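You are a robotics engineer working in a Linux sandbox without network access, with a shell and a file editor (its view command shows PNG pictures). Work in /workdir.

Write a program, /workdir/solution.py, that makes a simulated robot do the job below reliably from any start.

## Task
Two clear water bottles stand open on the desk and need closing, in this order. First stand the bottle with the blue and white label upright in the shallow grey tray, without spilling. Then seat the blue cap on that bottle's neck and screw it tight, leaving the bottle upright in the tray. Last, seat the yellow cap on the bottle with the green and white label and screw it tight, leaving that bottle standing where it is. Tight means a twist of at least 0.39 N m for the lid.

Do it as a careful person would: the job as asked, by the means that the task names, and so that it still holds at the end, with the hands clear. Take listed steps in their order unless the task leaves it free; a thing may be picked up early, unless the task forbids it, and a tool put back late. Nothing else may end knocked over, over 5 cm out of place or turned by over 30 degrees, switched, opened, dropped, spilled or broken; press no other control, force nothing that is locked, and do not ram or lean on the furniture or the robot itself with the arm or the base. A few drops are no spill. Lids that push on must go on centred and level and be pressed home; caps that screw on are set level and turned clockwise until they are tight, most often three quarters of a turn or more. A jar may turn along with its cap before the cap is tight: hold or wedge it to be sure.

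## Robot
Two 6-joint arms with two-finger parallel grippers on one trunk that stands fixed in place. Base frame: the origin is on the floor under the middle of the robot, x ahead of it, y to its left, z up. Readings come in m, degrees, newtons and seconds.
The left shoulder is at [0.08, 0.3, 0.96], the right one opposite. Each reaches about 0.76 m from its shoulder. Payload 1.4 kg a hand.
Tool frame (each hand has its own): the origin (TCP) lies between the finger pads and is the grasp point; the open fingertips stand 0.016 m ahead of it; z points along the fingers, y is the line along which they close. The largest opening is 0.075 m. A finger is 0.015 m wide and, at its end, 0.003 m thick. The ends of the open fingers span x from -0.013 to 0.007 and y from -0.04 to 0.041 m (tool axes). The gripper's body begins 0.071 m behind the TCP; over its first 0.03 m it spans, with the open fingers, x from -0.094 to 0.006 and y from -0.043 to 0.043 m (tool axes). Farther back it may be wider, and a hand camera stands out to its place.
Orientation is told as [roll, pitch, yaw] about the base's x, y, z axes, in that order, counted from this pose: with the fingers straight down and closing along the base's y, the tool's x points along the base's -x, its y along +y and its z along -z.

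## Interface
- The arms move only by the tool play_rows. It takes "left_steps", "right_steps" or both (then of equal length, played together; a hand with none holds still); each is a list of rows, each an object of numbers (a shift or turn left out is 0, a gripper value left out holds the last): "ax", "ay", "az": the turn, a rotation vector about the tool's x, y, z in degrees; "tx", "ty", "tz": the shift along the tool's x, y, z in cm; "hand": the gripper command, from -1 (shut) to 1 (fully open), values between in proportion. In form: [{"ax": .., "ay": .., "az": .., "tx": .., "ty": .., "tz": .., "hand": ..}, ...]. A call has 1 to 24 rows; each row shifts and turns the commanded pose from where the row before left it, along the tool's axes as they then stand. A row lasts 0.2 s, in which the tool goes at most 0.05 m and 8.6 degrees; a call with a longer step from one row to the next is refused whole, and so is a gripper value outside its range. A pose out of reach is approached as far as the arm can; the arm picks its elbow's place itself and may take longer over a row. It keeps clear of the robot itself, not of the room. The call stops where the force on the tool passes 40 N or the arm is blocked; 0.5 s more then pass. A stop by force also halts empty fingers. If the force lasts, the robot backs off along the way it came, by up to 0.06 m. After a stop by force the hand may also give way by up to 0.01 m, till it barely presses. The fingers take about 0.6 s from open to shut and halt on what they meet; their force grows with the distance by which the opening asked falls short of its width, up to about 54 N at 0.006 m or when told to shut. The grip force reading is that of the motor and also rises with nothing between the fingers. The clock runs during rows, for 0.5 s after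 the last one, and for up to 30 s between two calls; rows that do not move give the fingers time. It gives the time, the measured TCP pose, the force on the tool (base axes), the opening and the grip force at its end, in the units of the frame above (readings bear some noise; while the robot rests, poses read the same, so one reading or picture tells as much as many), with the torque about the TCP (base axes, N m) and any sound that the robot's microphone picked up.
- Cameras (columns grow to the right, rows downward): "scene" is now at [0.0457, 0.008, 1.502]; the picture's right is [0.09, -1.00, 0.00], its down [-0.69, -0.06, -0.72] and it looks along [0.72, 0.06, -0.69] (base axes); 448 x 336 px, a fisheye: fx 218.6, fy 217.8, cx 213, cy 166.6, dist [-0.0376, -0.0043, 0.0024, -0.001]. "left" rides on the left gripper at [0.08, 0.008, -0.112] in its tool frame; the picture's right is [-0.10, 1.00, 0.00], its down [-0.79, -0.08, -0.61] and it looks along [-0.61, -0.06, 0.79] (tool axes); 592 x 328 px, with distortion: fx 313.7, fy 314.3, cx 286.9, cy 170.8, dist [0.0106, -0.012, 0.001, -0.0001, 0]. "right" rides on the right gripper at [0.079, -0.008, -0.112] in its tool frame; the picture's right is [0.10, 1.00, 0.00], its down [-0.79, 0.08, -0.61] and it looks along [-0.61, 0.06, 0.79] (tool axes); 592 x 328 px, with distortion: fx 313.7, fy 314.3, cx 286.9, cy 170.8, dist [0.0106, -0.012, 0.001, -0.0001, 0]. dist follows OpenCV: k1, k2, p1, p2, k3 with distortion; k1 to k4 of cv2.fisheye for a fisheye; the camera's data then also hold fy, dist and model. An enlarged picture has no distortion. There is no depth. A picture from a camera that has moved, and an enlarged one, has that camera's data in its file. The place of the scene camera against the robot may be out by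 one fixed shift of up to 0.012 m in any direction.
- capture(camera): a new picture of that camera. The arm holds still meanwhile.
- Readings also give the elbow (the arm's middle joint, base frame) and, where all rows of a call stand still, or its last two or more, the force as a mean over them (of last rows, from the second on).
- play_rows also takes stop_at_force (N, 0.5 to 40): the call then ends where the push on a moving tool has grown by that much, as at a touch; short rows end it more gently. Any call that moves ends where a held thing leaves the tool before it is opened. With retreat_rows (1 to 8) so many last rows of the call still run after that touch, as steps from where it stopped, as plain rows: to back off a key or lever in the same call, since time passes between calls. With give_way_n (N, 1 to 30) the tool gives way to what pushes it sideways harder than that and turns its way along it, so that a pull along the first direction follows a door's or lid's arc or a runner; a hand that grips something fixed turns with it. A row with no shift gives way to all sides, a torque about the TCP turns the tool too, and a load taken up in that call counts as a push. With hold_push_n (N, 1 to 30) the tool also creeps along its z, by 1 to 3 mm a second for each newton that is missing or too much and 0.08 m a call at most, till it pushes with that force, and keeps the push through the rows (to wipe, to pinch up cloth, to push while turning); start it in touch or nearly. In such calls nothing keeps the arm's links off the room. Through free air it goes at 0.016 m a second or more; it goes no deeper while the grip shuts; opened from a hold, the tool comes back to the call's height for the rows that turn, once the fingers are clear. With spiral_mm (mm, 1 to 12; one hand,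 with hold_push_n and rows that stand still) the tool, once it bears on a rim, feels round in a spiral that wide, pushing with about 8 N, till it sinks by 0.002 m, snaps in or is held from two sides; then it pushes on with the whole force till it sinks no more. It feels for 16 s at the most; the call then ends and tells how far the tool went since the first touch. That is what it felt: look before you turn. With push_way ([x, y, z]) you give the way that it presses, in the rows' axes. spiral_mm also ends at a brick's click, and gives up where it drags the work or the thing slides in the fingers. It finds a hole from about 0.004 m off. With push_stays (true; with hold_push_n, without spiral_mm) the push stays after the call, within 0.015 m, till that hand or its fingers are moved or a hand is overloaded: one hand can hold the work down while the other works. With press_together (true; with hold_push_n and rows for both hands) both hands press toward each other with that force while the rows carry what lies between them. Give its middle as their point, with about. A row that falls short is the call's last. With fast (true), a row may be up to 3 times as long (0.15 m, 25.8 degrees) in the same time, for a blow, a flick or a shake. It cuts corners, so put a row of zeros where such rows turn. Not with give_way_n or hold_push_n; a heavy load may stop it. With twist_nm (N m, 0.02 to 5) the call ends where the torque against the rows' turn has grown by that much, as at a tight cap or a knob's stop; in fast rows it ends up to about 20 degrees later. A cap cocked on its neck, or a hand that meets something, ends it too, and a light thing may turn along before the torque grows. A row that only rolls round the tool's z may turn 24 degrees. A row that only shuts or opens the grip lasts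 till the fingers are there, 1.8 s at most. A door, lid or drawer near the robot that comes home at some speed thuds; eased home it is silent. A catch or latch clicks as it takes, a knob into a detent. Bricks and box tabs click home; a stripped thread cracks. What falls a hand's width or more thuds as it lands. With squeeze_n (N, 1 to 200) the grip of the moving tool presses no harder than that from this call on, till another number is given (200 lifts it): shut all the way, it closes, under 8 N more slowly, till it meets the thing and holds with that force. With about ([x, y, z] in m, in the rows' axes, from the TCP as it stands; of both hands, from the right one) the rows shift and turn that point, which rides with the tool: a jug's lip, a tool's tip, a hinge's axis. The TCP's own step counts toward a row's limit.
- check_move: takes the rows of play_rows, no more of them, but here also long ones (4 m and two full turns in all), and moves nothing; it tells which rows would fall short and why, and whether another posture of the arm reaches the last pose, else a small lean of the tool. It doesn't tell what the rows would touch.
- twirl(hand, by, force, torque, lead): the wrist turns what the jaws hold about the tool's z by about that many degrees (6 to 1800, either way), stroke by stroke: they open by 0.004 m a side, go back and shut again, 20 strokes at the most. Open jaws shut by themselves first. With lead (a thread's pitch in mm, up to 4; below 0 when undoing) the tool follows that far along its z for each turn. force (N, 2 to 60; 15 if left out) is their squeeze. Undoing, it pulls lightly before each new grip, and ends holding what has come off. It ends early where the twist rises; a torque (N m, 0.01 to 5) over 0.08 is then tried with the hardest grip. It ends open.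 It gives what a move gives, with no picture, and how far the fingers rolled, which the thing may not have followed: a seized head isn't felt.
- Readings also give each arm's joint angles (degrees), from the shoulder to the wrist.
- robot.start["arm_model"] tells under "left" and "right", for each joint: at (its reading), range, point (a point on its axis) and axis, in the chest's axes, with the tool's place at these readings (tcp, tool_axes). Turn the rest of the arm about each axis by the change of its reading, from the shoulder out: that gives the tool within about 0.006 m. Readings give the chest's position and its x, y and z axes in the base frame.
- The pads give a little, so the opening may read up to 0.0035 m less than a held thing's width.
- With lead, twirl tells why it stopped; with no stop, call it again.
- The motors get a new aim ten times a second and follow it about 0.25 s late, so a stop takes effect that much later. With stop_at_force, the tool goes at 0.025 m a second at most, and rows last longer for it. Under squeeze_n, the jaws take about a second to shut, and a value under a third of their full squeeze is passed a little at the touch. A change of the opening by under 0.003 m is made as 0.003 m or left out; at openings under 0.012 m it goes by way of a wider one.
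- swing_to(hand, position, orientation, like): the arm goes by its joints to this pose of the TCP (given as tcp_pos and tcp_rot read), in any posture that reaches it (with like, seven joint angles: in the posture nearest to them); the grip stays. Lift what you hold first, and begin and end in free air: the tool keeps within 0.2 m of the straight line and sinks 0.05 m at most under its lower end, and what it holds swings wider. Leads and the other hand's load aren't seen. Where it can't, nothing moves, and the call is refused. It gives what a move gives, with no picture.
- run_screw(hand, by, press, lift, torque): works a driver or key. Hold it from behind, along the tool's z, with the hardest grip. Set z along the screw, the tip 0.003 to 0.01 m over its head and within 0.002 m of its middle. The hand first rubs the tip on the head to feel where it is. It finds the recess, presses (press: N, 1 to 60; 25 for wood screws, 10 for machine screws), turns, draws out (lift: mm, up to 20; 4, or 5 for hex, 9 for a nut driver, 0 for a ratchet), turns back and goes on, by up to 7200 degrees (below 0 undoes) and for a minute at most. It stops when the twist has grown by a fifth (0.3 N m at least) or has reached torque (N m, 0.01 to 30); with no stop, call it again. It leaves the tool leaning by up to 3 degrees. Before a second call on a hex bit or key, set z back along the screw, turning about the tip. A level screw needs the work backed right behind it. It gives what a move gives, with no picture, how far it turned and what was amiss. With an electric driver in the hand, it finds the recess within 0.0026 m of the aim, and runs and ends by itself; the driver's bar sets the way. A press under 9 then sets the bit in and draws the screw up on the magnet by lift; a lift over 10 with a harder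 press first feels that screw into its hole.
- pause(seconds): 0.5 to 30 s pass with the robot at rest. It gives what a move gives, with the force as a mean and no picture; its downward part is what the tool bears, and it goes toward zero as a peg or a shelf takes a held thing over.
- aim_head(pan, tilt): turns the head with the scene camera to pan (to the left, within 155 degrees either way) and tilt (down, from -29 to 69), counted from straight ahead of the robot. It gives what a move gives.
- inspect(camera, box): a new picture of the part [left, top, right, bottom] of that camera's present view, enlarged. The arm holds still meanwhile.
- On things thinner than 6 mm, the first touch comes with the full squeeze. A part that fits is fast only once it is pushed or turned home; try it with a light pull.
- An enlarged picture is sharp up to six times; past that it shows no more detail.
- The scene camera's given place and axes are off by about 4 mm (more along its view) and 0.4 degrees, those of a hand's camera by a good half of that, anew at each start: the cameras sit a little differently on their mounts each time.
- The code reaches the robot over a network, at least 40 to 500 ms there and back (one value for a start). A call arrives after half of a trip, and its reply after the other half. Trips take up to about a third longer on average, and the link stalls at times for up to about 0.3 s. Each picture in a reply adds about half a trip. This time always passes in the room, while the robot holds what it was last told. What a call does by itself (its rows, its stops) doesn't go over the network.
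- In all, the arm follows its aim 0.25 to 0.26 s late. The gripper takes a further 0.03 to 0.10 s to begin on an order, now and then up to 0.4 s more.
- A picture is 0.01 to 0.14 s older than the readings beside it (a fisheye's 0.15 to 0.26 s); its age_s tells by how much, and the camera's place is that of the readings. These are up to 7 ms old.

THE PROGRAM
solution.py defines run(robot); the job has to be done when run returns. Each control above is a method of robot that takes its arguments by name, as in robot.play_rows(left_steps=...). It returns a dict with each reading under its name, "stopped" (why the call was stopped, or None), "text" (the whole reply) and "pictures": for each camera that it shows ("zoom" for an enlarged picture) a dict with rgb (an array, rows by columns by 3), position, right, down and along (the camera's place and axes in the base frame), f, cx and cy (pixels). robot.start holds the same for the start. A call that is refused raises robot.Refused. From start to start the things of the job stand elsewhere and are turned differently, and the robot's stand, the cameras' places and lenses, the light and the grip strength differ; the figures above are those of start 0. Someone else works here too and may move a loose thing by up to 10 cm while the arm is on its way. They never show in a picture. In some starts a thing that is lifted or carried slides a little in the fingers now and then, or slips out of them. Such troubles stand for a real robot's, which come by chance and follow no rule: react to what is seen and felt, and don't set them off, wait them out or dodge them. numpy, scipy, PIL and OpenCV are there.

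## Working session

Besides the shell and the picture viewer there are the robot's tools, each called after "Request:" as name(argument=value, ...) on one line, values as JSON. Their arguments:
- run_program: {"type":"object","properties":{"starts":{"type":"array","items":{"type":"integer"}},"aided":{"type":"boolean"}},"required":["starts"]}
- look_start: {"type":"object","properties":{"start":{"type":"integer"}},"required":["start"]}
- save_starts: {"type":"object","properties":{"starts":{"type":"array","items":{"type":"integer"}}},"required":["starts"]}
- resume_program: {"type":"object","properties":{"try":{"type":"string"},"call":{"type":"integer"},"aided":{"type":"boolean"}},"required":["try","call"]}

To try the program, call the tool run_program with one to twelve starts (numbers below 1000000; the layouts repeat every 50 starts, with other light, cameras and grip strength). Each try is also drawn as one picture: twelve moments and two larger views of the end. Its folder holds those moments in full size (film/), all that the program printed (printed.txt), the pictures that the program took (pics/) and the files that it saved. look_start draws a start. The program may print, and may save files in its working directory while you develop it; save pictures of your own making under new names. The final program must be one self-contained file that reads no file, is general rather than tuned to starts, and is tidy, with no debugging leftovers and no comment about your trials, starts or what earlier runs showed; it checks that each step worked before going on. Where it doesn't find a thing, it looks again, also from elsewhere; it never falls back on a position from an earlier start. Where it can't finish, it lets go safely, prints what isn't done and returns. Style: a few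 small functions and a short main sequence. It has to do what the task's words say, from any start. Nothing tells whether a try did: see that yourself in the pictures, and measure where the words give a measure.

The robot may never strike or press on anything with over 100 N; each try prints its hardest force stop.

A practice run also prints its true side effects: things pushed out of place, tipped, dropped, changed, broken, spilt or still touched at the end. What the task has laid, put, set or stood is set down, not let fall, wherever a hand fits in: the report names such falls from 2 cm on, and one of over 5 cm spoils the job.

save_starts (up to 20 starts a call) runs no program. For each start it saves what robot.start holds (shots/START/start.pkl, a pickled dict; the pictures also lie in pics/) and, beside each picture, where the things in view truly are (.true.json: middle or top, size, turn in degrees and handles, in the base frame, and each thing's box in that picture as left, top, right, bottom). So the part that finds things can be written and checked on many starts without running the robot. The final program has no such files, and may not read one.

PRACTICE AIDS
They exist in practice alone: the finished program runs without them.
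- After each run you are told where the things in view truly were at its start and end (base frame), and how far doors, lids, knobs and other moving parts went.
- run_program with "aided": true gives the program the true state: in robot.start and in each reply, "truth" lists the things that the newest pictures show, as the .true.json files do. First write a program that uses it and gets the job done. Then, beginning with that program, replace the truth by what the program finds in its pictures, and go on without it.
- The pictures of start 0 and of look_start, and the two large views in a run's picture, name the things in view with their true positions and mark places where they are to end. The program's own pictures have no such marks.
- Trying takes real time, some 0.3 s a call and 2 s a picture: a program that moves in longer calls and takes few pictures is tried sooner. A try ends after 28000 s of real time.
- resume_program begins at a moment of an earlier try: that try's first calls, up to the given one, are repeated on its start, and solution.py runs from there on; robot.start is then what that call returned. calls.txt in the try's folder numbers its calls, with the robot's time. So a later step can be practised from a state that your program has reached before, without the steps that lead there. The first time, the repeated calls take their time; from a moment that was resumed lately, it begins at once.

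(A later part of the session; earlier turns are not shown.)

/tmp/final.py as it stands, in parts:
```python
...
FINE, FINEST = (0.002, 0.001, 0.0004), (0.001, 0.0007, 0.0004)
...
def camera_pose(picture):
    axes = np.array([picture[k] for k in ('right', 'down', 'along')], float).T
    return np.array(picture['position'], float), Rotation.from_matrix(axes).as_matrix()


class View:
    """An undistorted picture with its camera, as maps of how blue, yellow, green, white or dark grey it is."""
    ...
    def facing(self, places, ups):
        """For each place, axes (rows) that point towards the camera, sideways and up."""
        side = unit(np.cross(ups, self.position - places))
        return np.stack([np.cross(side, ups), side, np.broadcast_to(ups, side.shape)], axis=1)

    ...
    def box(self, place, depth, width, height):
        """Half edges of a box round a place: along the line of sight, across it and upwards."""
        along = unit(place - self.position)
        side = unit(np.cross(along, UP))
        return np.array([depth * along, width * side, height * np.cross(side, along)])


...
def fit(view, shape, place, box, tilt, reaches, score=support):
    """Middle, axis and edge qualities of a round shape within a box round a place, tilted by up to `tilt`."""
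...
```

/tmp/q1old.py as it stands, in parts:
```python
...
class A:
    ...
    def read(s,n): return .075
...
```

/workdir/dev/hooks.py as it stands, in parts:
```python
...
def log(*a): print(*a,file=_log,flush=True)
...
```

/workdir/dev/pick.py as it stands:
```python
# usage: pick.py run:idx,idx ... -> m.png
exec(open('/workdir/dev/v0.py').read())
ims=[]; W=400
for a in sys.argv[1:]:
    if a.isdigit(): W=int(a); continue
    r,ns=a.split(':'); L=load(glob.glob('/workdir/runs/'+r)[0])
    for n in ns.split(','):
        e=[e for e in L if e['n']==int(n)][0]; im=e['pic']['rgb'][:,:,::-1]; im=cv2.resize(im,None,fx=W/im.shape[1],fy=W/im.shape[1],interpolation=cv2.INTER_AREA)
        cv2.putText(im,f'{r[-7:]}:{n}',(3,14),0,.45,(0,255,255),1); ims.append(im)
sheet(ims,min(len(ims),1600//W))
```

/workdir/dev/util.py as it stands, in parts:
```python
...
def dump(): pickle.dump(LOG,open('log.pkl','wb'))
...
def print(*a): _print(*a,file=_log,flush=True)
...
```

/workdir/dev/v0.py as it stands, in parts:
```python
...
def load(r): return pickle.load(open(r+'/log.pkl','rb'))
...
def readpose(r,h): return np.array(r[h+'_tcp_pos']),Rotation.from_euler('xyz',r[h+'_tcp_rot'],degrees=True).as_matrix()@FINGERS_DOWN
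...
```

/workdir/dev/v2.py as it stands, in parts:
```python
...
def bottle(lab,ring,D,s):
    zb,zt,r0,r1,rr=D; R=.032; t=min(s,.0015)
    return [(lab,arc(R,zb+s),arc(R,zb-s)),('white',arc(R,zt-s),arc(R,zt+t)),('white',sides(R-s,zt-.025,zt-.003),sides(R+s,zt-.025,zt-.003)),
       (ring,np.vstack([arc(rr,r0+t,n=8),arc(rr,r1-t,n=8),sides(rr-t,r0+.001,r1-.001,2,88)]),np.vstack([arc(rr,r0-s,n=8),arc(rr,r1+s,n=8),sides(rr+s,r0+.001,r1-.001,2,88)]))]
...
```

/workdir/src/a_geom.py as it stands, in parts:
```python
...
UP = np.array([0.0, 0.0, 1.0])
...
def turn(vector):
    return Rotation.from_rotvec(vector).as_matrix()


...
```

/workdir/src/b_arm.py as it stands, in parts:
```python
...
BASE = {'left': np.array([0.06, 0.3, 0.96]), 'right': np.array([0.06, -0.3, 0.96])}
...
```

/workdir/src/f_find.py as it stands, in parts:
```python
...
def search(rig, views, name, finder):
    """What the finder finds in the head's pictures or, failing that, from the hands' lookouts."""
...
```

```bash
cd /workdir; grep -n "" runs/046_start316/log.txt | sed -n '/see ring \[107/,/thud/p' | cut -c1-230; sed -n '120,156p' runs/046_start316/calls.txt | cut -c1-200; python3 dev/pick.py 037_start126:170 039_start70:169 044_start204:177 041_start106:229,233,251,255 400
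```

```text
69:  see ring [107] [ -4.3 -15.2  -8.1] [3.8 5.2] [0.72 0.71 0.74] tool [ 16.6 -56.6  69.1] off [ 4.1 -1.1  0. ] [ 3.7  3.2 -2.6]
70:    reach [0.2 0.5 1.5] [ 0.1 -0.1 -0.2  0.  -0.2  0.3] trim [0. 0. 0. 0. 0. 0.]
71:    reach [-2.  -0.1 -0.6] [ 0.2 -0.3  0.4  0.  -0.3  0.3] trim [ 0.1 -0.1 -0.1  0.  -0.1  0.2]
72:    reach [-1.7 -0.2 -0.5] [ 0.1 -0.3  0.3  0.  -0.1 -0.1] trim [ 0.2 -0.3  0.1  0.  -0.3  0.3]
73:    reach [0.9 0.9 0.3] [ 0.2  0.3 -0.4  0.1 -0.1  0. ] trim [ 0.2 -0.5  0.3  0.  -0.3  0.3]
74:  see ring [112] [1.9 3.5 2.2] [1.8 0.7] [0.73 0.76 0.8 ] tool [17.3  0.9 45. ] off [ 7.4 12.6  7.5] [ 3.5  1.6 -2.5]
75:  see cap at hand [113] [-0.8  0.7  0.1] [-1.8  0. ] [0.8  0.58 0.44] tool [ 1.6  1.  13.8] off [5.2 9.  5.3] [ 3.7  1.3 -2.6]
76:    reach [2.2 1.4 0.7] [ 0.1  0.3 -0.3 -0.3  0.1  0.1] trim [ 0.2 -0.5  0.3  0.  -0.3  0.3]
77:    reach [0.7 0.  0.4] [-0.1  0.1 -0.2  0.1  0.2 -0.3] trim [ 0.3 -0.3  0.1 -0.1 -0.3  0.3]
78:  landed 979.3 [-4.9 -2.6 -8.1]
79:  gap [123] left/down [-0.6 14.8] cap [0.1 0.  0.2] [0. 0.] [0.74 0.64 0.37] [0.76 0.72 0.4 ] z 974.0 miss [ -5.1  -6.  -10.6]
80:  pulled 15.7
81:  gap [127] left/down [ 3.4 30.5] cap [ 0.1 -0.5  0.2] [0. 0.] [0.87 0.65 0.44] [0.59 0.48 0.35] z 989.7 miss [1.  0.7 0.3]
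82:    reach [1.2 0.2 1.5] [ 0.  -0.1 -0.1 -0.2 -0.1  0. ] trim [ 0.3 -0.3  0.1 -0.1 -0.3  0.3]
83:    reach [ 0.3 -0.1  0.6] [ 0.1 -0.1  0.  -0.1 -0.2 -0. ] trim [ 0.3 -0.3  0.1 -0.2 -0.3  0.3]
84:  landed 980.1 [-3.6 -1.5 -6.7]
85:  gap [136] left/down [-6.1 28.1] cap [-0.  -0.  -0.1] [0. 0.] [0.78 0.63 0.36] [0.65 0.58 0.42] z 980.0 miss [ -9.7  -5.5 -14.2]
86:    reach [-1.  -1.4 -2.5] [-0.3  0.4 -0.   0.5  0.2 -0.3] trim [ 0.3 -0.3  0.1 -0.2 -0.3  0.3]
87:    reach [ 1.5  1.  -0.3] [ 0.2  0.3 -0.2 -0.2 -0.2  0.2] trim [ 0.2 -0.1  0.   0.1 -0.2  0.2]
88:    reach [1.4 0.4 2. ] [-0.  -0.  -0.3 -0.1  0.1  0.1] trim [ 0.3  0.1 -0.1 -0.1 -0.3  0.3]
89:    reach [-0.5  0.9  0.8] [ 0.2 -0.3  0.3 -0.3 -0.1  0.1] trim [ 0.2  0.1 -0.3 -0.2 -0.3  0.4]
90:  landed 979.2 [-5.9 -2.4 -8.9]
91:  gap [148] left/down [-0.5 14.9] cap [-0.1  0.  -0.1] [0. 0.] [0.75 0.63 0.39] [0.76 0.75 0.4 ] z 974.0 miss [-11.1  -4.6 -11.5]
92:  pulled 18.3
93:  gap [152] left/down [-0.2  6.5] cap [-0.  -0.3 -0.1] [0. 0.] [0.85 0.65 0.46] [ 0.2  -0.    0.52] z 992.4 miss [-2.1  0.2 -2.3]
94:  see cap at hand [156] [-3.4  2.1  1.5] [-0.2  0.7] [0.22 0.3  0.32] tool [-0.9  3.1  6.6] off [5.2 9.  5.3] [ 3.7  1.3 -2.6]
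95:    reach [-0.4 -0.2  1.2] [ 0.  -0.2 -0.1  0.2 -0.  -0.3] trim [ 0.2  0.1 -0.3 -0.2 -0.3  0.4]
96:  stroke 49 False 0.0321
97:  [160] play_rows heard: thud
120 171.3 s play_rows
121 176.8 s play_rows
122 181.9 s play_rows
123 182.0 s inspect
124 184.5 s play_rows
125 187.8 s play_rows
126 189.7 s play_rows
127 189.8 s inspect
128 192.1 s play_rows
129 194.7 s play_rows
130 195.6 s play_rows
131 196.9 s play_rows
132 198.2 s play_rows
133 199.5 s play_rows
134 204.9 s play_rows
135 210.0 s play_rows
136 210.2 s inspect
137 212.7 s play_rows
138 213.6 s play_rows
139 214.5 s play_rows
140 215.3 s play_rows
141 216.3 s play_rows
142 217.6 s play_rows
143 218.9 s play_rows
144 220.2 s play_rows
145 221.4 s play_rows
146 226.9 s play_rows
147 232.0 s play_rows
148 232.1 s inspect
149 235.0 s play_rows
150 238.3 s play_rows
151 240.4 s play_rows
152 240.5 s inspect
153 243.0 s play_rows
154 244.1 s play_rows
155 246.3 s play_rows
156 246.5 s inspect
```

View /workdir/m.png

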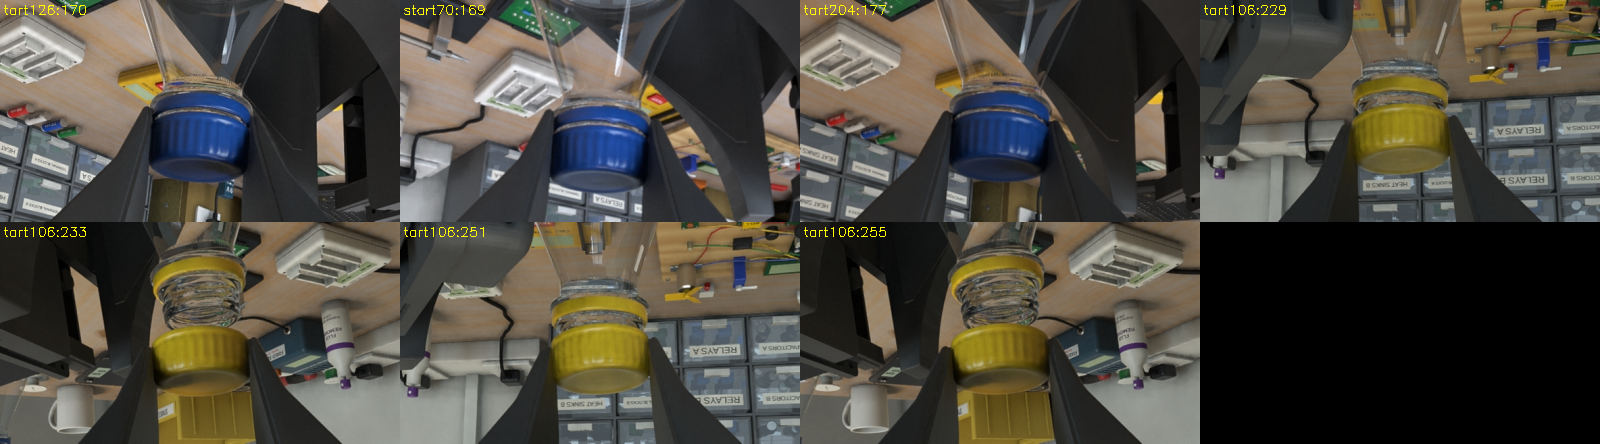

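```bash
cd /workdir; cat dev/hooks.py; cat dev/pick.py; ls runs/046_start316 runs/046_start316/pics | head -30
```

```text
# ================= practice logging (not part of the program)
import pickle,sys,traceback
_log=open('log.txt','w'); LOG=[]; TAG=['']; LAST={}
np.set_printoptions(precision=4,suppress=True,linewidth=220)
def log(*a): print(*a,file=_log,flush=True)
def mm(v): return np.round(1000*np.asarray(v,float),1)
class Spy:
    def __init__(s,robot): s._r=robot; s.start=robot.start; s.Refused=robot.Refused; s.n=0; LAST['reply']=robot.start; LAST['spy']=s
    def __getattr__(s,name):
        f=getattr(s._r,name)
        def call(**k):
            r=f(**k); s.n+=1; LAST['clock']=r.get('clock',LAST.get('clock'))
            if 'left_tcp_pos' in r: LAST['reply']=r
            if r.get('pictures'):
                fr=sys._getframe(1); names=[]
                while fr and len(names)<4: names.append(fr.f_code.co_name); fr=fr.f_back
                LAST['truth']=r.get('truth')
                for key,pic in r['pictures'].items():
                    LOG.append(dict(tag=TAG[0] or '/'.join(n for n in names[::-1] if n not in('look','<listcomp>','run','_run')),n=s.n,cam=k.get('camera'),pic=pic,truth=r.get('truth'),read={a:b for a,b in LAST['reply'].items() if a not in('pictures','truth','text')}))
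            else:
                extra=[l for l in r.get('text','').split('\n') if not l.startswith(('clock','left_','right_','chest','head')) and 'joints allow' not in l]
                if extra: log(f'  [{s.n}]',name,' | '.join(extra)[:330])
            return r
        return call
def true(name,p):
    ts=[t for t in (LAST.get('truth') or []) if t['name']==name and 'centre' in t]
    return min(ts,key=lambda t:np.linalg.norm(np.array(t['centre'])-p)) if ts else dict(centre=[np.nan]*3,tilt=-1,yaw=0,foot_top_z=[0,0])
def wrap(f):
    def g(robot):
        AIDED[0]=bool(robot.start.get('truth'))
        try: f(Spy(robot))
        except Exception: log(traceback.format_exc()); print('CRASH',traceback.format_exc()[-90:])
        finally: log('end clock',LAST.get('clock'),'calls',LAST['spy'].n); pickle.dump(LOG,open('log.pkl','wb'))
    return g

def peek(g,tag,place,arms=(),heading=0):
    if not AIDED[0]: return
    if tag!='sweep' or not LAST.get('truth') or np.isnan(true('lid',place)['centre'][0]): TAG[0]='peek '+tag; g.look('scene',place,.06); TAG[0]=''
    b=true('water bottle',place); c=true('lid',place); bc=np.array(b['centre']); cc=np.array(c['centre']); d=cc-bc
    log(f'  PEEK {tag} [{LAST["spy"].n}] bottle',mm(bc),'tilt',b['tilt'],'yaw',b['yaw'],'| cap along/left/rise',mm([d@level(heading),d@level(heading+90),d[2]-.095]),'tilt',c['tilt'],'rel',(c['yaw']-b['yaw'])%360,*[f'| {a.side[0]} miss {mm(a.aim[0]-a.pose[0])}' for a in arms])
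def peek2(g,look=False):
    if not AIDED[0]: return
    if look: TAG[0]='peek'; g.look('scene',np.array([.48,-.08,.85]),.25); TAG[0]=''
    t=true('grey battery tray',np.zeros(3)); b=true('water bottle',np.array([.45,-.25,.86]))
    log('  PEEK bottle-tray',mm(np.array(b['centre'])-t['centre']),'tilt',b['tilt'],b['foot_top_z'])
def give(arm,poses,places,joints):
    _,_,p,ax=skeleton(arm.side,joints); e=np.abs(p-places).max(); a=max(np.degrees(np.linalg.norm(turn_of(x@arm.skew@q[1].T))) for x,q in zip(ax,poses))
    if e>.002 or a>2: log('  GIVE',arm.side,mm(e),round(a,1),'elbow',joints[:,2].min().round(),sys._getframe(2).f_code.co_name,sys._getframe(3).f_code.co_name)
AIDED=[False]
# usage: pick.py run:idx,idx ... -> m.png
exec(open('/workdir/dev/v0.py').read())
ims=[]; W=400
for a in sys.argv[1:]:
    if a.isdigit(): W=int(a); continue
    r,ns=a.split(':'); L=load(glob.glob('/workdir/runs/'+r)[0])
    for n in ns.split(','):
        e=[e for e in L if e['n']==int(n)][0]; im=e['pic']['rgb'][:,:,::-1]; im=cv2.resize(im,None,fx=W/im.shape[1],fy=W/im.shape[1],interpolation=cv2.INTER_AREA)
        cv2.putText(im,f'{r[-7:]}:{n}',(3,14),0,.45,(0,255,255),1); ims.append(im)
sheet(ims,min(len(ims),1600//W))
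runs/046_start316:
calls.txt
film
film.png
log.pkl
log.txt
pics
printed.txt
solution.py

runs/046_start316/pics:
000_left.json
000_left.png
000_right.json
000_right.png
000_scene.json
000_scene.png
011_scene.json
011_scene.png
012_zoom.json
012_zoom.png
013_zoom.json
013_zoom.png
014_zoom.json
014_zoom.png
015_zoom.json
015_zoom.png
016_zoom.json
016_zoom.png
017_zoom.json
```

```bash
cd /workdir; cat > dev/q16.py <<'E'
# collects the gap pictures with corrected cameras
exec(open('/workdir/dev/v0.py').read()); import re
num=lambda x:np.array([float(v) for v in x.split()])
out=[]
for d in sorted(glob.glob('/workdir/runs/04*_start*')+glob.glob('/workdir/runs/03[5-9]*_start*')):
    try: E={e['n']:e for e in load(d)}
    except Exception: continue
    L=[l for l in open(d+'/log.txt').read().split('\n') if not l.startswith('    reach') and 'stops so far' not in l]
    ms=[num(re.findall(r'\[([^\]]*)\]',l)[0])/1000 for l in L if l.startswith('mount')]
    if len(ms)!=2: continue
    ms=dict(zip(BASE,ms)); sk=None
    for i,l in enumerate(L):
        b=[num(x) for x in re.findall(r'\[([-0-9. ]*)\]',l)]
        if l.strip().startswith('see cap at hand'): sk=turn(np.radians(b[-1])); held=b[4]/1000
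        if l.strip().startswith('gap ['):
            e=E[int(b[0][0])]; kind='pull' if 'pulled' in L[i-1] else 'land' if any('landed' in x for x in L[i-2:i]) else 'final'
            nxt=[x for x in L[i+1:i+4] if 'pulled' in x]
            p,R=readpose(e['read'],e['cam']); pic=dict(e['pic']); pos,ax=camera_pose(pic); Rc=R@sk
            pic['position']=p+Rc@((pos-p)@R+ms[e['cam']]); pic['right'],pic['down'],pic['along']=(Rc@R.T@ax).T
            out.append(dict(run=d[14:],n=e['n'],kind=kind,pic=pic,tone='blue' if e['cam']=='right' else 'yellow',place=p+Rc@(held*([1,0,1] if kind=='final' else 1)),gap=b[1][1],q=b[5],rose=float(nxt[0].split()[1]) if nxt and kind=='land' else None,axes=Rc))
pickle.dump(out,open('/tmp/gaps.pkl','wb')); print(len(out))
E
python3 dev/q16.py; cat > dev/q17.py <<'E'
exec(open('/workdir/dev/v0.py').read())
G=pickle.load(open('/tmp/gaps.pkl','rb')); rows=[]
for g in G:
    if g['rose'] is None: continue
    view=View(g['pic']); place=g['place']; tone=g['tone']
    cap,cu,q=fit(view,partial(cap_shape,tone),place,view.box(place,0,.008,.0028),12,FINE)
    F=view.facing(cap[None],UP)[0]
    ring,ru,e=fit(view,partial(ring_shape,tone),cap-.015*UP,F*[[0],[.004],[.004]],10,FINE)
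    r=[g['rose'],1000*(cap-ring)[2],1000*(cap-ring)@F[1],*np.degrees(F[:2]@cu),*np.degrees(F[:2]@ru),np.degrees(F[1]@(cu-ru))]
    rows.append(r)
    if r[0]>10 or abs(r[-1])>5: print(g['run'],g['n'],tone,np.round(r,1),q.round(2),e.round(2))
a=np.array(rows); print(np.percentile(a[a[:,0]<10],[0,5,50,95,100],axis=0).round(1))
E
time OMP_NUM_THREADS=1 python3 -W ignore dev/q17.py
```

```text
Traceback (most recent call last):
  File "/workdir/dev/q16.py", line 18, in <module>
    p,R=readpose(e['read'],e['cam']); pic=dict(e['pic']); pos,ax=camera_pose(pic); Rc=R@sk
                                                                                      ~^~~
ValueError: matmul: Input operand 1 does not have enough dimensions (has 0, gufunc core with signature (n?,k),(k,m?)->(n?,m?) requires 1)
Traceback (most recent call last):
  File "/workdir/dev/q17.py", line 2, in <module>
    G=pickle.load(open('/tmp/gaps.pkl','rb')); rows=[]
                  ~~~~^^^^^^^^^^^^^^^^^^^^^^
FileNotFoundError: [Errno 2] No such file or directory: '/tmp/gaps.pkl'

real	0m0.556s
user	0m0.499s
sys	0m0.056s
```

```bash
cd /workdir; sed -i "s/        if l.strip().startswith('gap \['):/        if l.strip().startswith('gap [') and sk is not None:/" dev/q16.py; python3 dev/q16.py && time OMP_NUM_THREADS=1 python3 -W ignore dev/q17.py
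```

```text
349
041_start106 229 yellow [17.  14.5  0.3  1.7 -0.1 -7.2  3.3 -3.4] [0.78 0.64 0.39] [0.74 0.75 0.57]
041_start106 242 yellow [ 15.8  16.6  -2.2   3.1  -1.2  -7.8 -10.9   9.6] [0.81 0.61 0.41] [0.19 0.1  0.03]
041_start106 251 yellow [15.8 15.   0.1  1.6 -0.5 -8.4  2.3 -2.8] [0.82 0.64 0.42] [0.76 0.78 0.56]
041_start106 264 yellow [18.  12.7 -2.7  2.  -0.8  6.5 -9.   8.2] [0.82 0.57 0.42] [0.13 0.07 0.1 ]
041_start106 275 yellow [18.  14.9  0.5  1.  -1.6 -8.5  3.6 -5.2] [0.78 0.62 0.42] [0.75 0.76 0.58]
042_start161 241 yellow [-3.1 19.   2.   2.5 -1.2 11.3 -7.8  6.5] [0.81 0.54 0.41] [0.21 0.26 0.07]
043_start112 262 yellow [-0.1 12.2  0.1  3.8 -3.5  3.3  2.7 -6.1] [0.76 0.64 0.5 ] [0.67 0.68 0.3 ]
043_start113 263 yellow [ -0.7  15.9   0.5   3.6  -2.2 -10.3  -9.1   6.8] [0.78 0.56 0.37] [0.11 0.1  0.1 ]
043_start250 433 yellow [ 2.1 11.2 -0.1 -0.5 -3.5  3.8  2.5 -6. ] [0.71 0.58 0.5 ] [0.68 0.64 0.29]
045_start30 237 yellow [ 0.8 19.   1.3  1.4 -0.8 11.9 -6.9  6.1] [0.78 0.45 0.39] [0.07 0.11 0.07]
045_start31 306 yellow [ 1.7 19.   2.2  0.5 -1.5  9.6  6.3 -7.7] [0.81 0.56 0.45] [0.39 0.36 0.47]
045_start33 139 blue [  4.4  11.    0.9   1.9  -1.8   0.6  13.5 -15.4] [0.75 0.76 0.3 ] [ 0.04 -0.11  0.35]
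046_start316 123 blue [15.7 15.8  0.7  4.2 -2.5 -8.3  1.7 -4.2] [0.74 0.65 0.37] [0.75 0.79 0.52]
046_start316 136 blue [18.3 15.2  1.8  4.8 -2.8  6.3 -0.6 -2.2] [0.78 0.63 0.35] [0.1  0.05 0.1 ]
046_start316 148 blue [18.3 16.   0.5  4.1 -3.9 -8.7  1.7 -5.6] [0.74 0.63 0.37] [0.76 0.8  0.5 ]
[[ -3.1  11.   -3.9  -2.9  -3.6 -10.3  -9.1 -15.4]
 [ -1.7  11.9  -1.   -1.1  -2.8  -6.2  -1.8  -4.2]
 [  1.1  13.2   0.    1.2  -1.2  -1.6   0.7  -1.9]
 [  4.2  19.    2.2   3.8   0.5  11.3   2.7   0.5]
 [  4.9  19.    4.    6.7   1.9  13.7  13.5   6.8]]
real	1m11.581s
user	1m7.136s
sys	0m4.355s
```

```bash
cd /workdir; cat > dev/q18.py <<'E'
exec(open('/workdir/dev/v0.py').read()); import re
G=pickle.load(open('/tmp/gaps.pkl','rb')); rows=[]
for g in G:
    if g['kind']!='land' or g['gap']>16.5: continue
    txt=open('/workdir/runs/'+g['run']+'/log.txt').read()
    m=re.search(r'gap \[%d\].*\n  PEEK sweep.*?bottle.*?tilt (\S+).*tilt (\S+)'%g['n'],txt)
    view=View(g['pic']); place=g['place']; tone=g['tone']
    cap,cu,q=fit(view,partial(cap_shape,tone),place,view.box(place,0,.008,.0028),12,FINE)
    F=view.facing(cap[None],UP)[0]
    ring,ru,e=fit(view,partial(ring_shape,tone),cap-.015*UP,F*[[0],[.004],[.004]],10,FINE)
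    rel=np.degrees(F[:2]@(cu-ru))
    rows.append((g['run'],g['n'],tone,g['rose'],g['gap'],*rel.round(1),np.hypot(*rel).round(1),(float(m[1]),float(m[2])) if m else None))
for r in sorted(rows,key=lambda r:-r[7])[:22]: print(*r)
print()
for r in rows:
    if r[-1]: print(*r)
print(np.percentile([r[5:7] for r in rows],[0,5,25,50,75,95,100],axis=0))
E
OMP_NUM_THREADS=1 python3 -W ignore dev/q18.py
```

```text
046_start316 148 blue 18.3 14.9 12.8 -5.6 14.0 None
046_start316 123 blue 15.7 14.8 12.5 -4.2 13.2 None
041_start106 275 yellow 18.0 13.8 9.5 -5.2 10.8 None
041_start106 251 yellow 15.8 14.0 10.0 -2.8 10.4 None
043_start103 111 blue 0.0 14.4 8.6 -4.2 9.6 None
041_start106 229 yellow 17.0 13.8 8.9 -3.4 9.5 None
046_start300 120 blue -1.3 14.3 8.2 -2.7 8.6 None
043_start114 219 yellow -0.2 13.5 8.1 -1.9 8.3 None
045_start35 117 blue 2.7 14.3 7.8 -2.9 8.3 None
043_start120 125 blue 3.0 14.2 7.8 -2.3 8.1 None
041_start123 114 blue -2.0 14.0 7.6 -2.5 8.0 None
043_start113 273 yellow -0.7 13.3 7.6 -2.6 8.0 None
041_start100 129 blue -0.3 14.0 7.9 0.1 7.9 None
041_start124 136 blue 1.8 13.9 6.9 -3.4 7.7 None
041_start168 122 blue 1.3 13.8 7.4 -2.0 7.7 None
043_start204 125 blue -0.2 14.0 6.4 -4.4 7.7 None
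046_start404 158 blue 0.1 14.0 6.7 -3.8 7.7 None
043_start113 128 blue 1.2 13.9 6.5 -4.1 7.6 None
046_start350 118 blue -0.9 14.0 6.9 -3.2 7.6 None
043_start229 133 blue 4.2 14.2 7.1 -2.4 7.5 None
044_start113 260 yellow -0.4 13.2 7.5 -0.2 7.5 (1.0, 1.0)
043_start250 433 yellow 2.1 11.4 -4.4 -6.0 7.4 None

044_start113 129 blue 0.3 14.1 6.6 -2.9 7.3 (1.0, 1.0)
044_start113 260 yellow -0.4 13.2 7.5 -0.2 7.5 (1.0, 1.0)
044_start150 116 blue -0.9 13.4 2.4 -0.9 2.6 (1.0, 1.0)
044_start150 279 yellow 2.2 12.0 -2.0 -0.8 2.1 (1.0, 1.0)
044_start163 126 blue 0.7 13.7 5.4 -1.3 5.5 (1.0, 1.0)
044_start163 264 yellow -0.1 13.1 6.7 -2.5 7.1 (0.0, 1.0)
044_start204 118 blue -0.1 13.9 5.5 -4.2 7.0 (0.0, 1.0)
044_start204 280 yellow 1.1 13.1 3.7 -1.4 4.0 (1.0, 1.0)
044_start250 116 blue -0.4 13.0 2.5 -1.4 2.9 (1.0, 1.0)
044_start250 256 yellow 1.9 11.4 -4.9 0.8 5.0 (0.0, 1.0)
044_start254 149 blue 0.5 13.1 1.6 -0.8 1.8 (1.0, 1.0)
044_start254 314 yellow 1.3 13.1 4.3 -2.3 4.9 (1.0, 1.0)
[[-4.9  -6.1 ]
 [-1.79 -4.2 ]
 [ 0.95 -2.8 ]
 [ 3.1  -1.95]
 [ 5.55 -1.  ]
 [ 8.38  0.  ]
 [12.8   0.8 ]]
```

```bash
cd /workdir; for s in 113 250; do grep -v "^    reach\|stops so far" runs/044_start$s/log.txt | grep -A8 "see ring" | grep "see ring\|PEEK\|gap\|landed\|at hand\|pulled" | cut -c1-200; echo; done; python3 dev/pick.py 044_start113:129,260 044_start250:256 046_start316:148 400
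```

```text
  see ring [113] [ 1.6 -2.5 -0.1] [3.4 2.6] [0.67 0.67 0.67] tool [  6.7 -54.   69.6] off [2.3 1.8 0.7] [ 0.1  1.5 -0.1]
  see ring [119] [-1.2 -2.7  0.7] [ 0.  -0.1] [0.66 0.69 0.74] tool [23.1 -1.7 39.4] off [-0.2  3.6  0.1] [ 0.2  0.4 -0.1]
  see cap at hand [120] [-0.9  1.3  0.6] [-2.1  1.6] [0.76 0.54 0.43] tool [ 1.1  1.5 12.6] off [ 1.   6.3 -0.6] [ 0.2  0.4 -0.1]
  landed 980.8 [-0.5  0.5 -5.7]
  gap [129] left/down [ 0.7 14.1] cap [-0.1  0.2  0.1] [0. 0.] [0.78 0.46 0.45] [0.71 0.75 0.57] z 974.3 miss [-2.6 -1.8 -7.1]
  PEEK sweep [129] bottle [ 388. -212.  871.] tilt 1 yaw 163.0 | cap along/left/rise [-2.1 -0.9 11. ] tilt 1 rel 50.0
  pulled 0.3
  gap [133] left/down [ 0.4 13.3] cap [-0.1 -1.   0. ] [0. 0.] [0.88 0.38 0.48] [0.79 0.72 0.59] z 974.3 miss [ 4.9  3.2 15.7]
  PEEK seated [135] bottle [ 379. -217.  870.] tilt 1 yaw 160.0 | cap along/left/rise [ 1.5 -1.3 11. ] tilt 0 rel 3.0 | l miss [4.1 3.3 0.4] | r miss [ 5.6  3.1 -1.1]
  see cap at hand [138] [-3.3 -2.3 -2. ] [-3.1 -1.3] [0.75 0.72 0.47] tool [2.1 0.8 9.7] off [ 1.   6.3 -0.6] [ 0.2  0.4 -0.1]
  see ring [245] [ 9.7 -0.   2.9] [ 6.7 -1. ] [0.56 0.49 0.5 ] tool [ -4.  -52.1  69.2] off [ 4.5  2.4 -0.9] [-1.8  0.3  1.3]
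  see ring [248] [-4.  -6.  -2.5] [2.  0.2] [0.72 0.74 0.78] tool [28.2 -5.7 40.2] off [-6.8  2.7 -5.4] [-1.4 -1.3  1. ]
  see ring [250] [-1.   0.   0.6] [ 0.5 -0.3] [0.72 0.73 0.75] tool [23.8 -0.7 40.8] off [-3.2  8.7 -2.9] [-1.4 -1.7  1. ]
  see cap at hand [251] [-0.1  0.7 -0.1] [0.4 0.8] [0.67 0.6  0.42] tool [ 1.2  0.5 11.2] off [-2.3  8.7 -3.5] [-1.4 -1.7  1. ]
  landed 982.1 [-1.3  0.2 -6.1]
  gap [260] left/down [ 0.8 13.2] cap [-0.2 -0.2 -0.5] [0. 0.] [0.74 0.59 0.44] [0.73 0.74 0.64] z 974.1 miss [-4.1 -4.  -6. ]
  PEEK sweep [260] bottle [354. 207. 867.] tilt 1 yaw -14.0 | cap along/left/rise [-1.1 -0.9 11. ] tilt 1 rel 19.0
  pulled -0.4
  gap [264] left/down [ 0.2 12.9] cap [-0.3 -0.  -0.5] [0. 0.] [0.67 0.33 0.32] [0.71 0.67 0.55] z 973.5 miss [-0.7 -3.1 16.4]
  PEEK seated [266] bottle [352. 208. 867.] tilt 1 yaw -14.0 | cap along/left/rise [ 1.8 -1.3 11. ] tilt 1 rel 329.0 | l miss [ 1.  -3.5 -0.8] | r miss [ 0.6 -3.   2.2]
  see cap at hand [269] [-1.5  0.6 -0.6] [-4.   0.7] [0.77 0.57 0.57] tool [0.1 0.6 7.7] off [-2.3  8.7 -3.5] [-1.4 -1.7  1. ]

  see ring [105] [-4.6 -0.1  0.9] [-0.2 -1. ] [0.69 0.68 0.7 ] tool [  2.4 -48.1  66.6] off [ 6.9  1.6 -7.4] [-0.7  3.1  0.5]
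  see ring [107] [ 1.4 -3.   1.1] [-0.  -1.3] [0.72 0.74 0.79] tool [22.4 -3.5 40.9] off [11.6  1.9 -8.3] [-0.6  3.3  0.4]
  see cap at hand [108] [-0.6  0.4 -0.3] [-1.8  1.3] [0.81 0.64 0.32] tool [ 1.7  1.  11.5] off [10.1  5.  -9.4] [-0.4  3.4  0.3]
  landed 981.9 [-0.9 -0.2 -6.8]
  gap [116] left/down [-0.6 13. ] cap [ 1.  -0.8  0.4] [0. 0.] [0.82 0.65 0.26] [0.75 0.76 0.64] z 975.7 miss [-1.  -2.7 -8.6]
  PEEK sweep [116] bottle [ 532. -164.  871.] tilt 1 yaw -19.0 | cap along/left/rise [-1.5  1.3 11. ] tilt 1 rel 278.0
  pulled -0.4
  gap [120] left/down [-0.6 12.3] cap [-0.  -1.2  0.1] [0. 0.] [0.87 0.47 0.46] [0.73 0.72 0.71] z 975.2 miss [ 0.4 -5.7 16.4]
  PEEK seated [122] bottle [ 530. -167.  871.] tilt 1 yaw -21.0 | cap along/left/rise [ 1.2  2.9 11. ] tilt 2 rel 230.0 | l miss [-0.8  0.9  0.3] | r miss [ 1.  -5.6 -0.5]
  see cap at hand [125] [ 1.5 -0.8 -2.2] [-1.8 -0.1] [0.85 0.74 0.62] tool [ 0.  -1.7 12.4] off [10.1  5.  -9.4] [-0.4  3.4  0.3]
  see ring [243] [ 2.7 13.3 -0.1] [ 2.  -5.5] [0.58 0.55 0.53] tool [ -3.6 -38.1  74.9] off [  6.1  18.  -12.4] [-3.6  2.3  2.5]
  see ring [246] [ 1.2 -2.1 -2. ] [-0.1 -4. ] [0.72 0.72 0.74] tool [21.9 -1.4 42. ] off [  2.9   6.  -13.2] [-2.4  2.4  1.7]
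  see cap at hand [247] [ 0.1 -0.5 -0.2] [-0.6  1.8] [0.77 0.63 0.54] tool [ 0.6  0.7 10. ] off [  1.6   8.7 -11.2] [-1.9  2.7  1.3]
  landed 986.3 [-1.   0.4 -6.2]
  gap [256] left/down [-0.1 11.4] cap [0.3 0.  0.6] [0. 0.] [0.73 0.55 0.4 ] [0.65 0.63 0.26] z 977.0 miss [ 2.3 -0.8 -4.9]
  PEEK sweep [256] bottle [529. 277. 867.] tilt 0 yaw -45.0 | cap along/left/rise [ 0.  0. 11.] tilt 1 rel 284.0
  pulled 1.9
  gap [260] left/down [-0.7 10.2] cap [-0.4 -1.3  0.6] [0. 0.] [0.56 0.45 0.31] [0.64 0.65 0.5 ] z 978.8 miss [ -4.4 -10.1  14.1]
  PEEK seated [262] bottle [529. 276. 867.] tilt 1 yaw -46.0 | cap along/left/rise [ 2.6  1.1 11. ] tilt 2 rel 235.0 | l miss [-3.7 -9.5 -3.3] | r miss [-0.2 -1.3  3.2]
  see cap at hand [265] [ 3.7 -0.7  0. ] [1.1 0.6] [0.78 0.57 0.33] tool [-1.4 -1.9 12.4] off [  1.6   8.7 -11.2] [-1.9  2.7  1.3]
```

View /workdir/m.png

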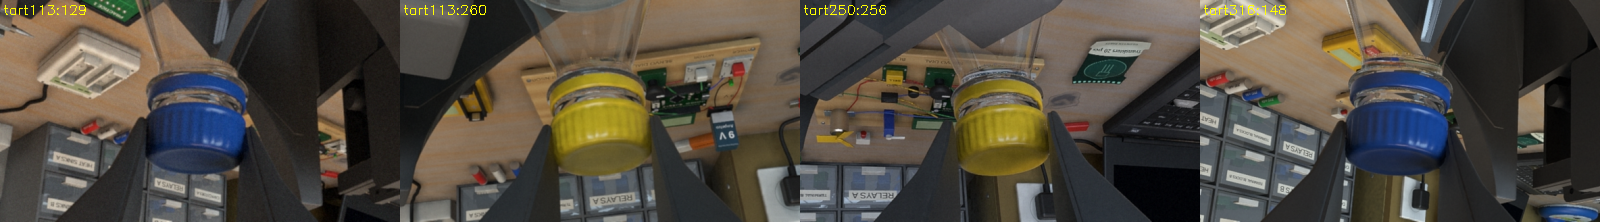

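```bash
cd /workdir; cat > /tmp/t.py <<'E'
exec(open('/workdir/dev/v0.py').read())
for r,ns in(('044_start113',(119,120,129,133,251,260,264)),('044_start250',(108,116,247,256,260))):
    E={e['n']:e for e in load('/workdir/runs/'+r)}
    for n in ns:
        e=E[n]; p,R=readpose(e['read'],e['cam'])
        print(r,n,'lean',np.degrees(np.arccos(-R[2,2])).round(1),[{k:v for k,v in t.items() if k in('centre','tilt','yaw','foot_top_z','size','up','axis')} for t in e['truth'] if t['name']=='lid' and t['centre'][2]>.9])
print([t for t in e['truth'] if t['name']=='lid'])
E
python3 /tmp/t.py
```

```text
044_start113 119 lean 35.1 [{'centre': [0.384, -0.211, 1.002], 'size': [0.032, 0.032, 0.013], 'yaw': -141.0, 'tilt': 1, 'foot_top_z': [0.995, 1.009]}]
044_start113 120 lean 35.1 [{'centre': [0.384, -0.211, 1.002], 'size': [0.032, 0.032, 0.013], 'yaw': -141.0, 'tilt': 1, 'foot_top_z': [0.995, 1.009]}]
044_start113 129 lean 37.3 [{'centre': [0.387, -0.214, 0.977], 'size': [0.032, 0.032, 0.013], 'yaw': -147.0, 'tilt': 1, 'foot_top_z': [0.97, 0.984]}]
044_start113 133 lean 35.0 [{'centre': [0.381, -0.217, 0.977], 'size': [0.032, 0.032, 0.013], 'yaw': 163.0, 'tilt': 1, 'foot_top_z': [0.97, 0.984]}]
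044_start113 251 lean 33.3 [{'centre': [0.36, 0.205, 0.997], 'size': [0.032, 0.032, 0.013], 'yaw': 17.0, 'tilt': 5, 'foot_top_z': [0.989, 1.005]}, {'centre': [0.383, -0.219, 0.974], 'size': [0.032, 0.032, 0.013], 'yaw': -61.0, 'tilt': 0, 'foot_top_z': [0.967, 0.98]}]
044_start113 260 lean 34.8 [{'centre': [0.353, 0.206, 0.973], 'size': [0.032, 0.032, 0.013], 'yaw': 5.0, 'tilt': 1, 'foot_top_z': [0.966, 0.98]}, {'centre': [0.383, -0.219, 0.974], 'size': [0.032, 0.032, 0.013], 'yaw': -61.0, 'tilt': 0, 'foot_top_z': [0.967, 0.98]}]
044_start113 264 lean 32.8 [{'centre': [0.355, 0.207, 0.973], 'size': [0.032, 0.032, 0.013], 'yaw': -45.0, 'tilt': 2, 'foot_top_z': [0.966, 0.98]}, {'centre': [0.383, -0.219, 0.974], 'size': [0.032, 0.032, 0.013], 'yaw': -61.0, 'tilt': 0, 'foot_top_z': [0.967, 0.98]}]
044_start250 108 lean 38.1 [{'centre': [0.525, -0.163, 1.002], 'size': [0.032, 0.032, 0.013], 'yaw': -92.0, 'tilt': 1, 'foot_top_z': [0.995, 1.009]}]
044_start250 116 lean 39.8 [{'centre': [0.53, -0.164, 0.977], 'size': [0.032, 0.032, 0.013], 'yaw': -101.0, 'tilt': 1, 'foot_top_z': [0.97, 0.984]}]
044_start250 247 lean 37.4 [{'centre': [0.534, 0.281, 0.996], 'size': [0.032, 0.032, 0.013], 'yaw': -108.0, 'tilt': 1, 'foot_top_z': [0.99, 1.003]}, {'centre': [0.532, -0.172, 0.974], 'size': [0.032, 0.032, 0.013], 'yaw': -18.0, 'tilt': 0, 'foot_top_z': [0.967, 0.98]}]
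044_start250 256 lean 38.2 [{'centre': [0.529, 0.277, 0.973], 'size': [0.032, 0.032, 0.013], 'yaw': -121.0, 'tilt': 1, 'foot_top_z': [0.966, 0.98]}, {'centre': [0.532, -0.172, 0.974], 'size': [0.032, 0.032, 0.013], 'yaw': -18.0, 'tilt': 0, 'foot_top_z': [0.967, 0.98]}]
044_start250 260 lean 36.3 [{'centre': [0.531, 0.278, 0.973], 'size': [0.032, 0.032, 0.013], 'yaw': -171.0, 'tilt': 2, 'foot_top_z': [0.966, 0.98]}]
[{'name': 'lid', 'centre': [0.531, 0.278, 0.973], 'size': [0.032, 0.032, 0.013], 'yaw': -171.0, 'tilt': 2, 'foot_top_z': [0.966, 0.98]}]
```

```bash
cd /workdir; cat > dev/q19.py <<'E'
exec(open('/workdir/dev/v0.py').read())
G=pickle.load(open('/tmp/gaps.pkl','rb'))[int(sys.argv[1])::2]; rows=[]
for g in G:
    view=View(g['pic']); place=g['place']; tone=g['tone']
    cap,cu,q=fit(view,partial(cap_shape,tone),place,view.box(place,0,.008,.0028),10,FINE)
    F=view.facing(cap[None],UP)[0]
    ring,ru,e=fit(view,partial(ring_shape,tone),cap-.0205*UP,F*[[0],[.008],[.012]],3,FINE)
    gap=1000*(cap-ring)[2]; rows.append([*e,*q])
    if abs(gap-g['gap'])>1 or min(e[:2])<.45: print(g['run'],g['n'],g['kind'],tone,g['gap'],round(gap,1),g['q'],e.round(2),q.round(2))
    if g['kind']=='pull' and ('106' in g['run'] or '316' in g['run']) and (g['gap']>20 or g['gap']<7):
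        c=cap-.030*UP; m,u,e=fit(view,partial(ring_shape,tone),c,view.box(c,.002,.008,.008),10,FINE)
        print('   tilt',g['run'],g['n'],np.degrees(F[:2]@u).round(1),np.degrees(F[:2]@cu).round(1),e.round(2),(1000*F@(m-cap)).round(1))
print(np.percentile(rows,[0,1,5,50],axis=0).round(2))
E
for i in 0 1; do OMP_NUM_THREADS=1 python3 -W ignore dev/q19.py $i > /tmp/o$i.txt & done; wait; cat /tmp/o0.txt /tmp/o1.txt
```

```text
041_start100 180 final blue 10.8 8.5 [0.77 0.78 0.57] [ 0.   -0.43  0.32] [0.8  0.2  0.42]
041_start102 179 final blue 11.3 8.5 [0.83 0.8  0.5 ] [ 0.   -0.24  0.33] [0.81 0.27 0.53]
041_start104 172 final blue 11.0 12.8 [0.71 0.76 0.52] [0.73 0.76 0.47] [0.21 0.53 0.23]
   tilt 041_start106 233 [-7.1 -3. ] [1.  0.3] [0.72 0.64 0.62] [  0.1  -0.9 -28. ]
041_start106 279 pull yellow 28.1 30.0 [0.68 0.56 0.56] [0.68 0.54 0.54] [0.59 0.08 0.27]
   tilt 041_start106 279 [-6.9 -3.8] [10.4 -1.8] [0.72 0.63 0.61] [  2.1  -1.1 -29.7]
041_start106 366 final yellow 6.8 10.3 [0.68 0.58 0.47] [0.67 0.55 0.46] [0.75 0.41 0.35]
042_start100 180 final blue 11.1 8.5 [0.76 0.81 0.58] [ 0.   -0.24  0.26] [0.73 0.27 0.36]
042_start150 359 final yellow 10.5 17.2 [0.72 0.67 0.52] [0.12 0.11 0.02] [0.72 0.13 0.41]
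044_start204 339 final yellow 10.6 27.4 [0.72 0.7  0.57] [0.06 0.02 0.43] [0.79 0.1  0.52]
045_start30 293 final yellow 10.8 29.6 [0.62 0.62 0.46] [0.08 0.01 0.06] [0.73 0.07 0.39]
046_start300 181 final blue 11.2 15.6 [0.77 0.77 0.53] [0.75 0.75 0.58] [0.22 0.03 0.29]
046_start304 202 final blue 11.1 12.5 [0.75 0.79 0.55] [0.76 0.79 0.53] [0.17 0.62 0.29]
046_start316 152 pull blue 6.5 8.5 [ 0.2  -0.    0.52] [0.05 0.15 0.45] [0.84 0.65 0.43]
   tilt 046_start316 152 [-8.5 -4.9] [ 5.2 -1.9] [0.82 0.8  0.67] [  4.9   5.9 -34.7]
[[ 0.   -0.43 -0.32  0.17  0.03  0.14]
 [ 0.   -0.24  0.05  0.22  0.08  0.15]
 [ 0.58  0.55  0.33  0.66  0.24  0.21]
 [ 0.73  0.72  0.56  0.77  0.55  0.35]]
   tilt 041_start106 255 [-6.2 -3.7] [0.6 1.2] [0.72 0.63 0.62] [  0.7  -1.  -27.1]
041_start106 289 land yellow 27.9 29.0 [0.53 0.42 0.28] [0.63 0.47 0.2 ] [0.83 0.57 0.43]
041_start109 201 final blue 10.8 12.1 [0.75 0.74 0.54] [0.74 0.74 0.57] [0.22 0.54 0.23]
041_start124 319 final yellow 10.3 18.7 [0.69 0.66 0.47] [0.06 0.11 0.29] [0.69 0.23 0.31]
042_start150 207 final blue 11.1 8.5 [0.76 0.77 0.57] [ 0.   -0.34  0.33] [0.81 0.22 0.43]
043_start128 285 final yellow 10.6 17.7 [0.69 0.7  0.5 ] [0.08 0.05 0.04] [0.74 0.09 0.43]
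043_start250 489 final yellow 10.4 14.6 [0.74 0.68 0.58] [0.04 0.11 0.16] [0.78 0.05 0.41]
044_start204 177 final blue 6.5 8.5 [0.   0.11 0.51] [ 0.04 -0.42  0.4 ] [0.74 0.19 0.4 ]
045_start30 110 land blue 22.6 22.6 [ 0.42  0.53 -0.23] [ 0.42  0.53 -0.23] [0.74 0.66 0.28]
045_start31 364 final yellow 10.6 11.8 [0.68 0.66 0.53] [0.69 0.66 0.48] [0.54 0.18 0.29]
045_start33 199 final blue 11.2 12.5 [0.77 0.8  0.56] [0.78 0.8  0.56] [0.24 0.48 0.29]
045_start37 361 final yellow 10.7 9.6 [0.66 0.63 0.43] [0.66 0.51 0.35] [0.73 0.53 0.38]
045_start38 298 final yellow 10.7 8.7 [0.65 0.65 0.39] [ 0.05 -0.36  0.17] [0.69 0.09 0.36]
046_start316 127 pull blue 30.5 32.4 [0.59 0.48 0.35] [0.77 0.72 0.45] [0.85 0.66 0.42]
   tilt 046_start316 127 [-7.7 -3.8] [ 5.1 -1.7] [0.82 0.8  0.67] [  3.1   3.7 -31.3]
[[ 0.   -0.42 -0.23  0.22  0.05  0.14]
 [ 0.04 -0.34  0.13  0.3   0.09  0.2 ]
 [ 0.63  0.52  0.3   0.65  0.29  0.23]
 [ 0.73  0.72  0.56  0.76  0.54  0.38]]
```

```bash
cd /workdir; sed -i "s/place=p+Rc@(held\*(\[1,0,1\] if kind=='final' else 1))/place=p+Rc@(-cap_pose(-.003*UP,0,LEAN)[0]@tool_axes(0,LEAN) if kind=='final' else held)/" dev/q16.py; python3 dev/q16.py; cat > dev/q19.py <<'E'
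exec(open('/workdir/dev/v0.py').read())
G=pickle.load(open('/tmp/gaps.pkl','rb'))[int(sys.argv[1])::2]; rows=[]
for g in G:
    view=View(g['pic']); place=g['place']; tone=g['tone']
    cap,cu,q=fit(view,partial(cap_shape,tone),place,view.box(place,0,.008,.0028),10,FINE)
    F=view.facing(cap[None],UP)[0]; r=[]
    for reach in (FINE,FINEST):
        ring,ru,e=fit(view,partial(ring_shape,tone),cap-.0205*UP,F*[[0],[.008],[.012]],3,reach)
        r.append((round(1000*(cap-ring)[2],1),e.round(2)))
    rows.append([*e,*q])
    if any(abs(gap-g['gap'])>1 or min(e[:2])<.45 for gap,e in r): print(g['run'],g['n'],g['kind'],tone,g['gap'],g['q'],*r[0],*r[1],q.round(2))
print(np.percentile(rows,[0,1,5,50],axis=0).round(2))
E
for i in 0 1; do OMP_NUM_THREADS=1 python3 -W ignore dev/q19.py $i > /tmp/o$i.txt & done; wait; cat /tmp/o0.txt /tmp/o1.txt
```

```text
349
041_start100 180 final blue 10.8 [0.77 0.78 0.57] 8.5 [ 0.   -0.11  0.48] 8.5 [0.12 0.11 0.06] [0.65 0.15 0.44]
041_start106 279 pull yellow 28.1 [0.68 0.56 0.56] 30.0 [0.68 0.54 0.54] 30.0 [0.68 0.54 0.54] [0.59 0.08 0.27]
041_start106 366 final yellow 6.8 [0.68 0.58 0.47] 10.0 [0.67 0.58 0.48] 10.0 [0.67 0.58 0.48] [0.8  0.5  0.37]
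042_start100 180 final blue 11.1 [0.76 0.81 0.58] 8.5 [ 0.   -0.41  0.38] 8.5 [ 0.   -0.41  0.38] [0.78 0.21 0.34]
046_start316 152 pull blue 6.5 [ 0.2  -0.    0.52] 8.5 [0.05 0.15 0.45] 8.5 [0.05 0.15 0.45] [0.84 0.65 0.43]
046_start404 356 final yellow 10.7 [0.71 0.68 0.5 ] 25.2 [0.07 0.06 0.37] 25.2 [0.07 0.06 0.37] [0.77 0.09 0.44]
[[ 0.   -0.41 -0.32  0.59  0.08  0.14]
 [ 0.06  0.1   0.14  0.62  0.13  0.15]
 [ 0.65  0.58  0.37  0.68  0.34  0.22]
 [ 0.73  0.72  0.55  0.77  0.55  0.35]]
041_start106 242 land yellow 27.1 [0.61 0.46 0.16] 27.1 [0.61 0.46 0.16] 26.1 [0.44 0.47 0.29] [0.81 0.61 0.41]
041_start106 289 land yellow 27.9 [0.53 0.42 0.28] 29.0 [0.63 0.47 0.2 ] 27.8 [0.53 0.42 0.28] [0.83 0.57 0.43]
041_start124 319 final yellow 10.3 [0.69 0.66 0.47] 12.8 [0.09 0.16 0.09] 12.8 [0.09 0.16 0.09] [0.7  0.18 0.36]
044_start204 177 final blue 6.5 [0.   0.11 0.51] 10.9 [0.74 0.76 0.59] 10.9 [0.74 0.76 0.59] [0.76 0.64 0.24]
045_start30 110 land blue 22.6 [ 0.42  0.53 -0.23] 22.6 [ 0.42  0.53 -0.23] 22.6 [ 0.42  0.53 -0.23] [0.74 0.66 0.28]
046_start316 127 pull blue 30.5 [0.59 0.48 0.35] 32.4 [0.77 0.72 0.45] 32.4 [0.79 0.72 0.44] [0.85 0.66 0.42]
[[ 0.09  0.16 -0.23  0.53  0.17  0.18]
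 [ 0.44  0.46  0.22  0.64  0.26  0.2 ]
 [ 0.65  0.63  0.33  0.69  0.35  0.23]
 [ 0.73  0.72  0.56  0.77  0.55  0.37]]
```

```bash
cd /workdir; sed -i 's/.0028),10,FINE)/.0028),10,FINEST)/; s/for reach in (FINE,FINEST)/for reach in (FINE,)/; s/\*r\[0\],\*r\[1\]/*r[0]/' dev/q19.py; for i in 0 1; do OMP_NUM_THREADS=1 python3 -W ignore dev/q19.py $i > /tmp/o$i.txt & done; wait; cat /tmp/o0.txt /tmp/o1.txt
```

```text
041_start106 264 land yellow 25.1 [0.46 0.45 0.33] 25.0 [0.47 0.44 0.34] [0.82 0.57 0.42]
041_start106 366 final yellow 6.8 [0.68 0.58 0.47] 10.0 [0.67 0.58 0.48] [0.8  0.5  0.37]
046_start316 152 pull blue 6.5 [ 0.2  -0.    0.52] 8.5 [0.05 0.15 0.45] [0.84 0.65 0.43]
[[ 0.05  0.15 -0.32  0.59  0.15  0.14]
 [ 0.47  0.52  0.24  0.62  0.2   0.15]
 [ 0.66  0.6   0.37  0.68  0.36  0.22]
 [ 0.73  0.72  0.55  0.77  0.55  0.35]]
041_start106 289 land yellow 27.9 [0.53 0.42 0.28] 28.0 [0.53 0.41 0.29] [0.83 0.57 0.43]
041_start124 319 final yellow 10.3 [0.69 0.66 0.47] 12.8 [0.09 0.16 0.09] [0.7  0.18 0.36]
044_start204 177 final blue 6.5 [0.   0.11 0.51] 10.9 [0.74 0.76 0.59] [0.76 0.64 0.24]
045_start30 110 land blue 22.6 [ 0.42  0.53 -0.23] 22.7 [ 0.43  0.55 -0.25] [0.77 0.63 0.28]
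046_start316 127 pull blue 30.5 [0.59 0.48 0.35] 32.4 [0.78 0.72 0.44] [0.85 0.66 0.42]
[[ 0.09  0.16 -0.25  0.54  0.18  0.18]
 [ 0.51  0.45  0.12  0.63  0.26  0.2 ]
 [ 0.65  0.62  0.33  0.69  0.35  0.23]
 [ 0.73  0.72  0.56  0.77  0.55  0.37]]
```

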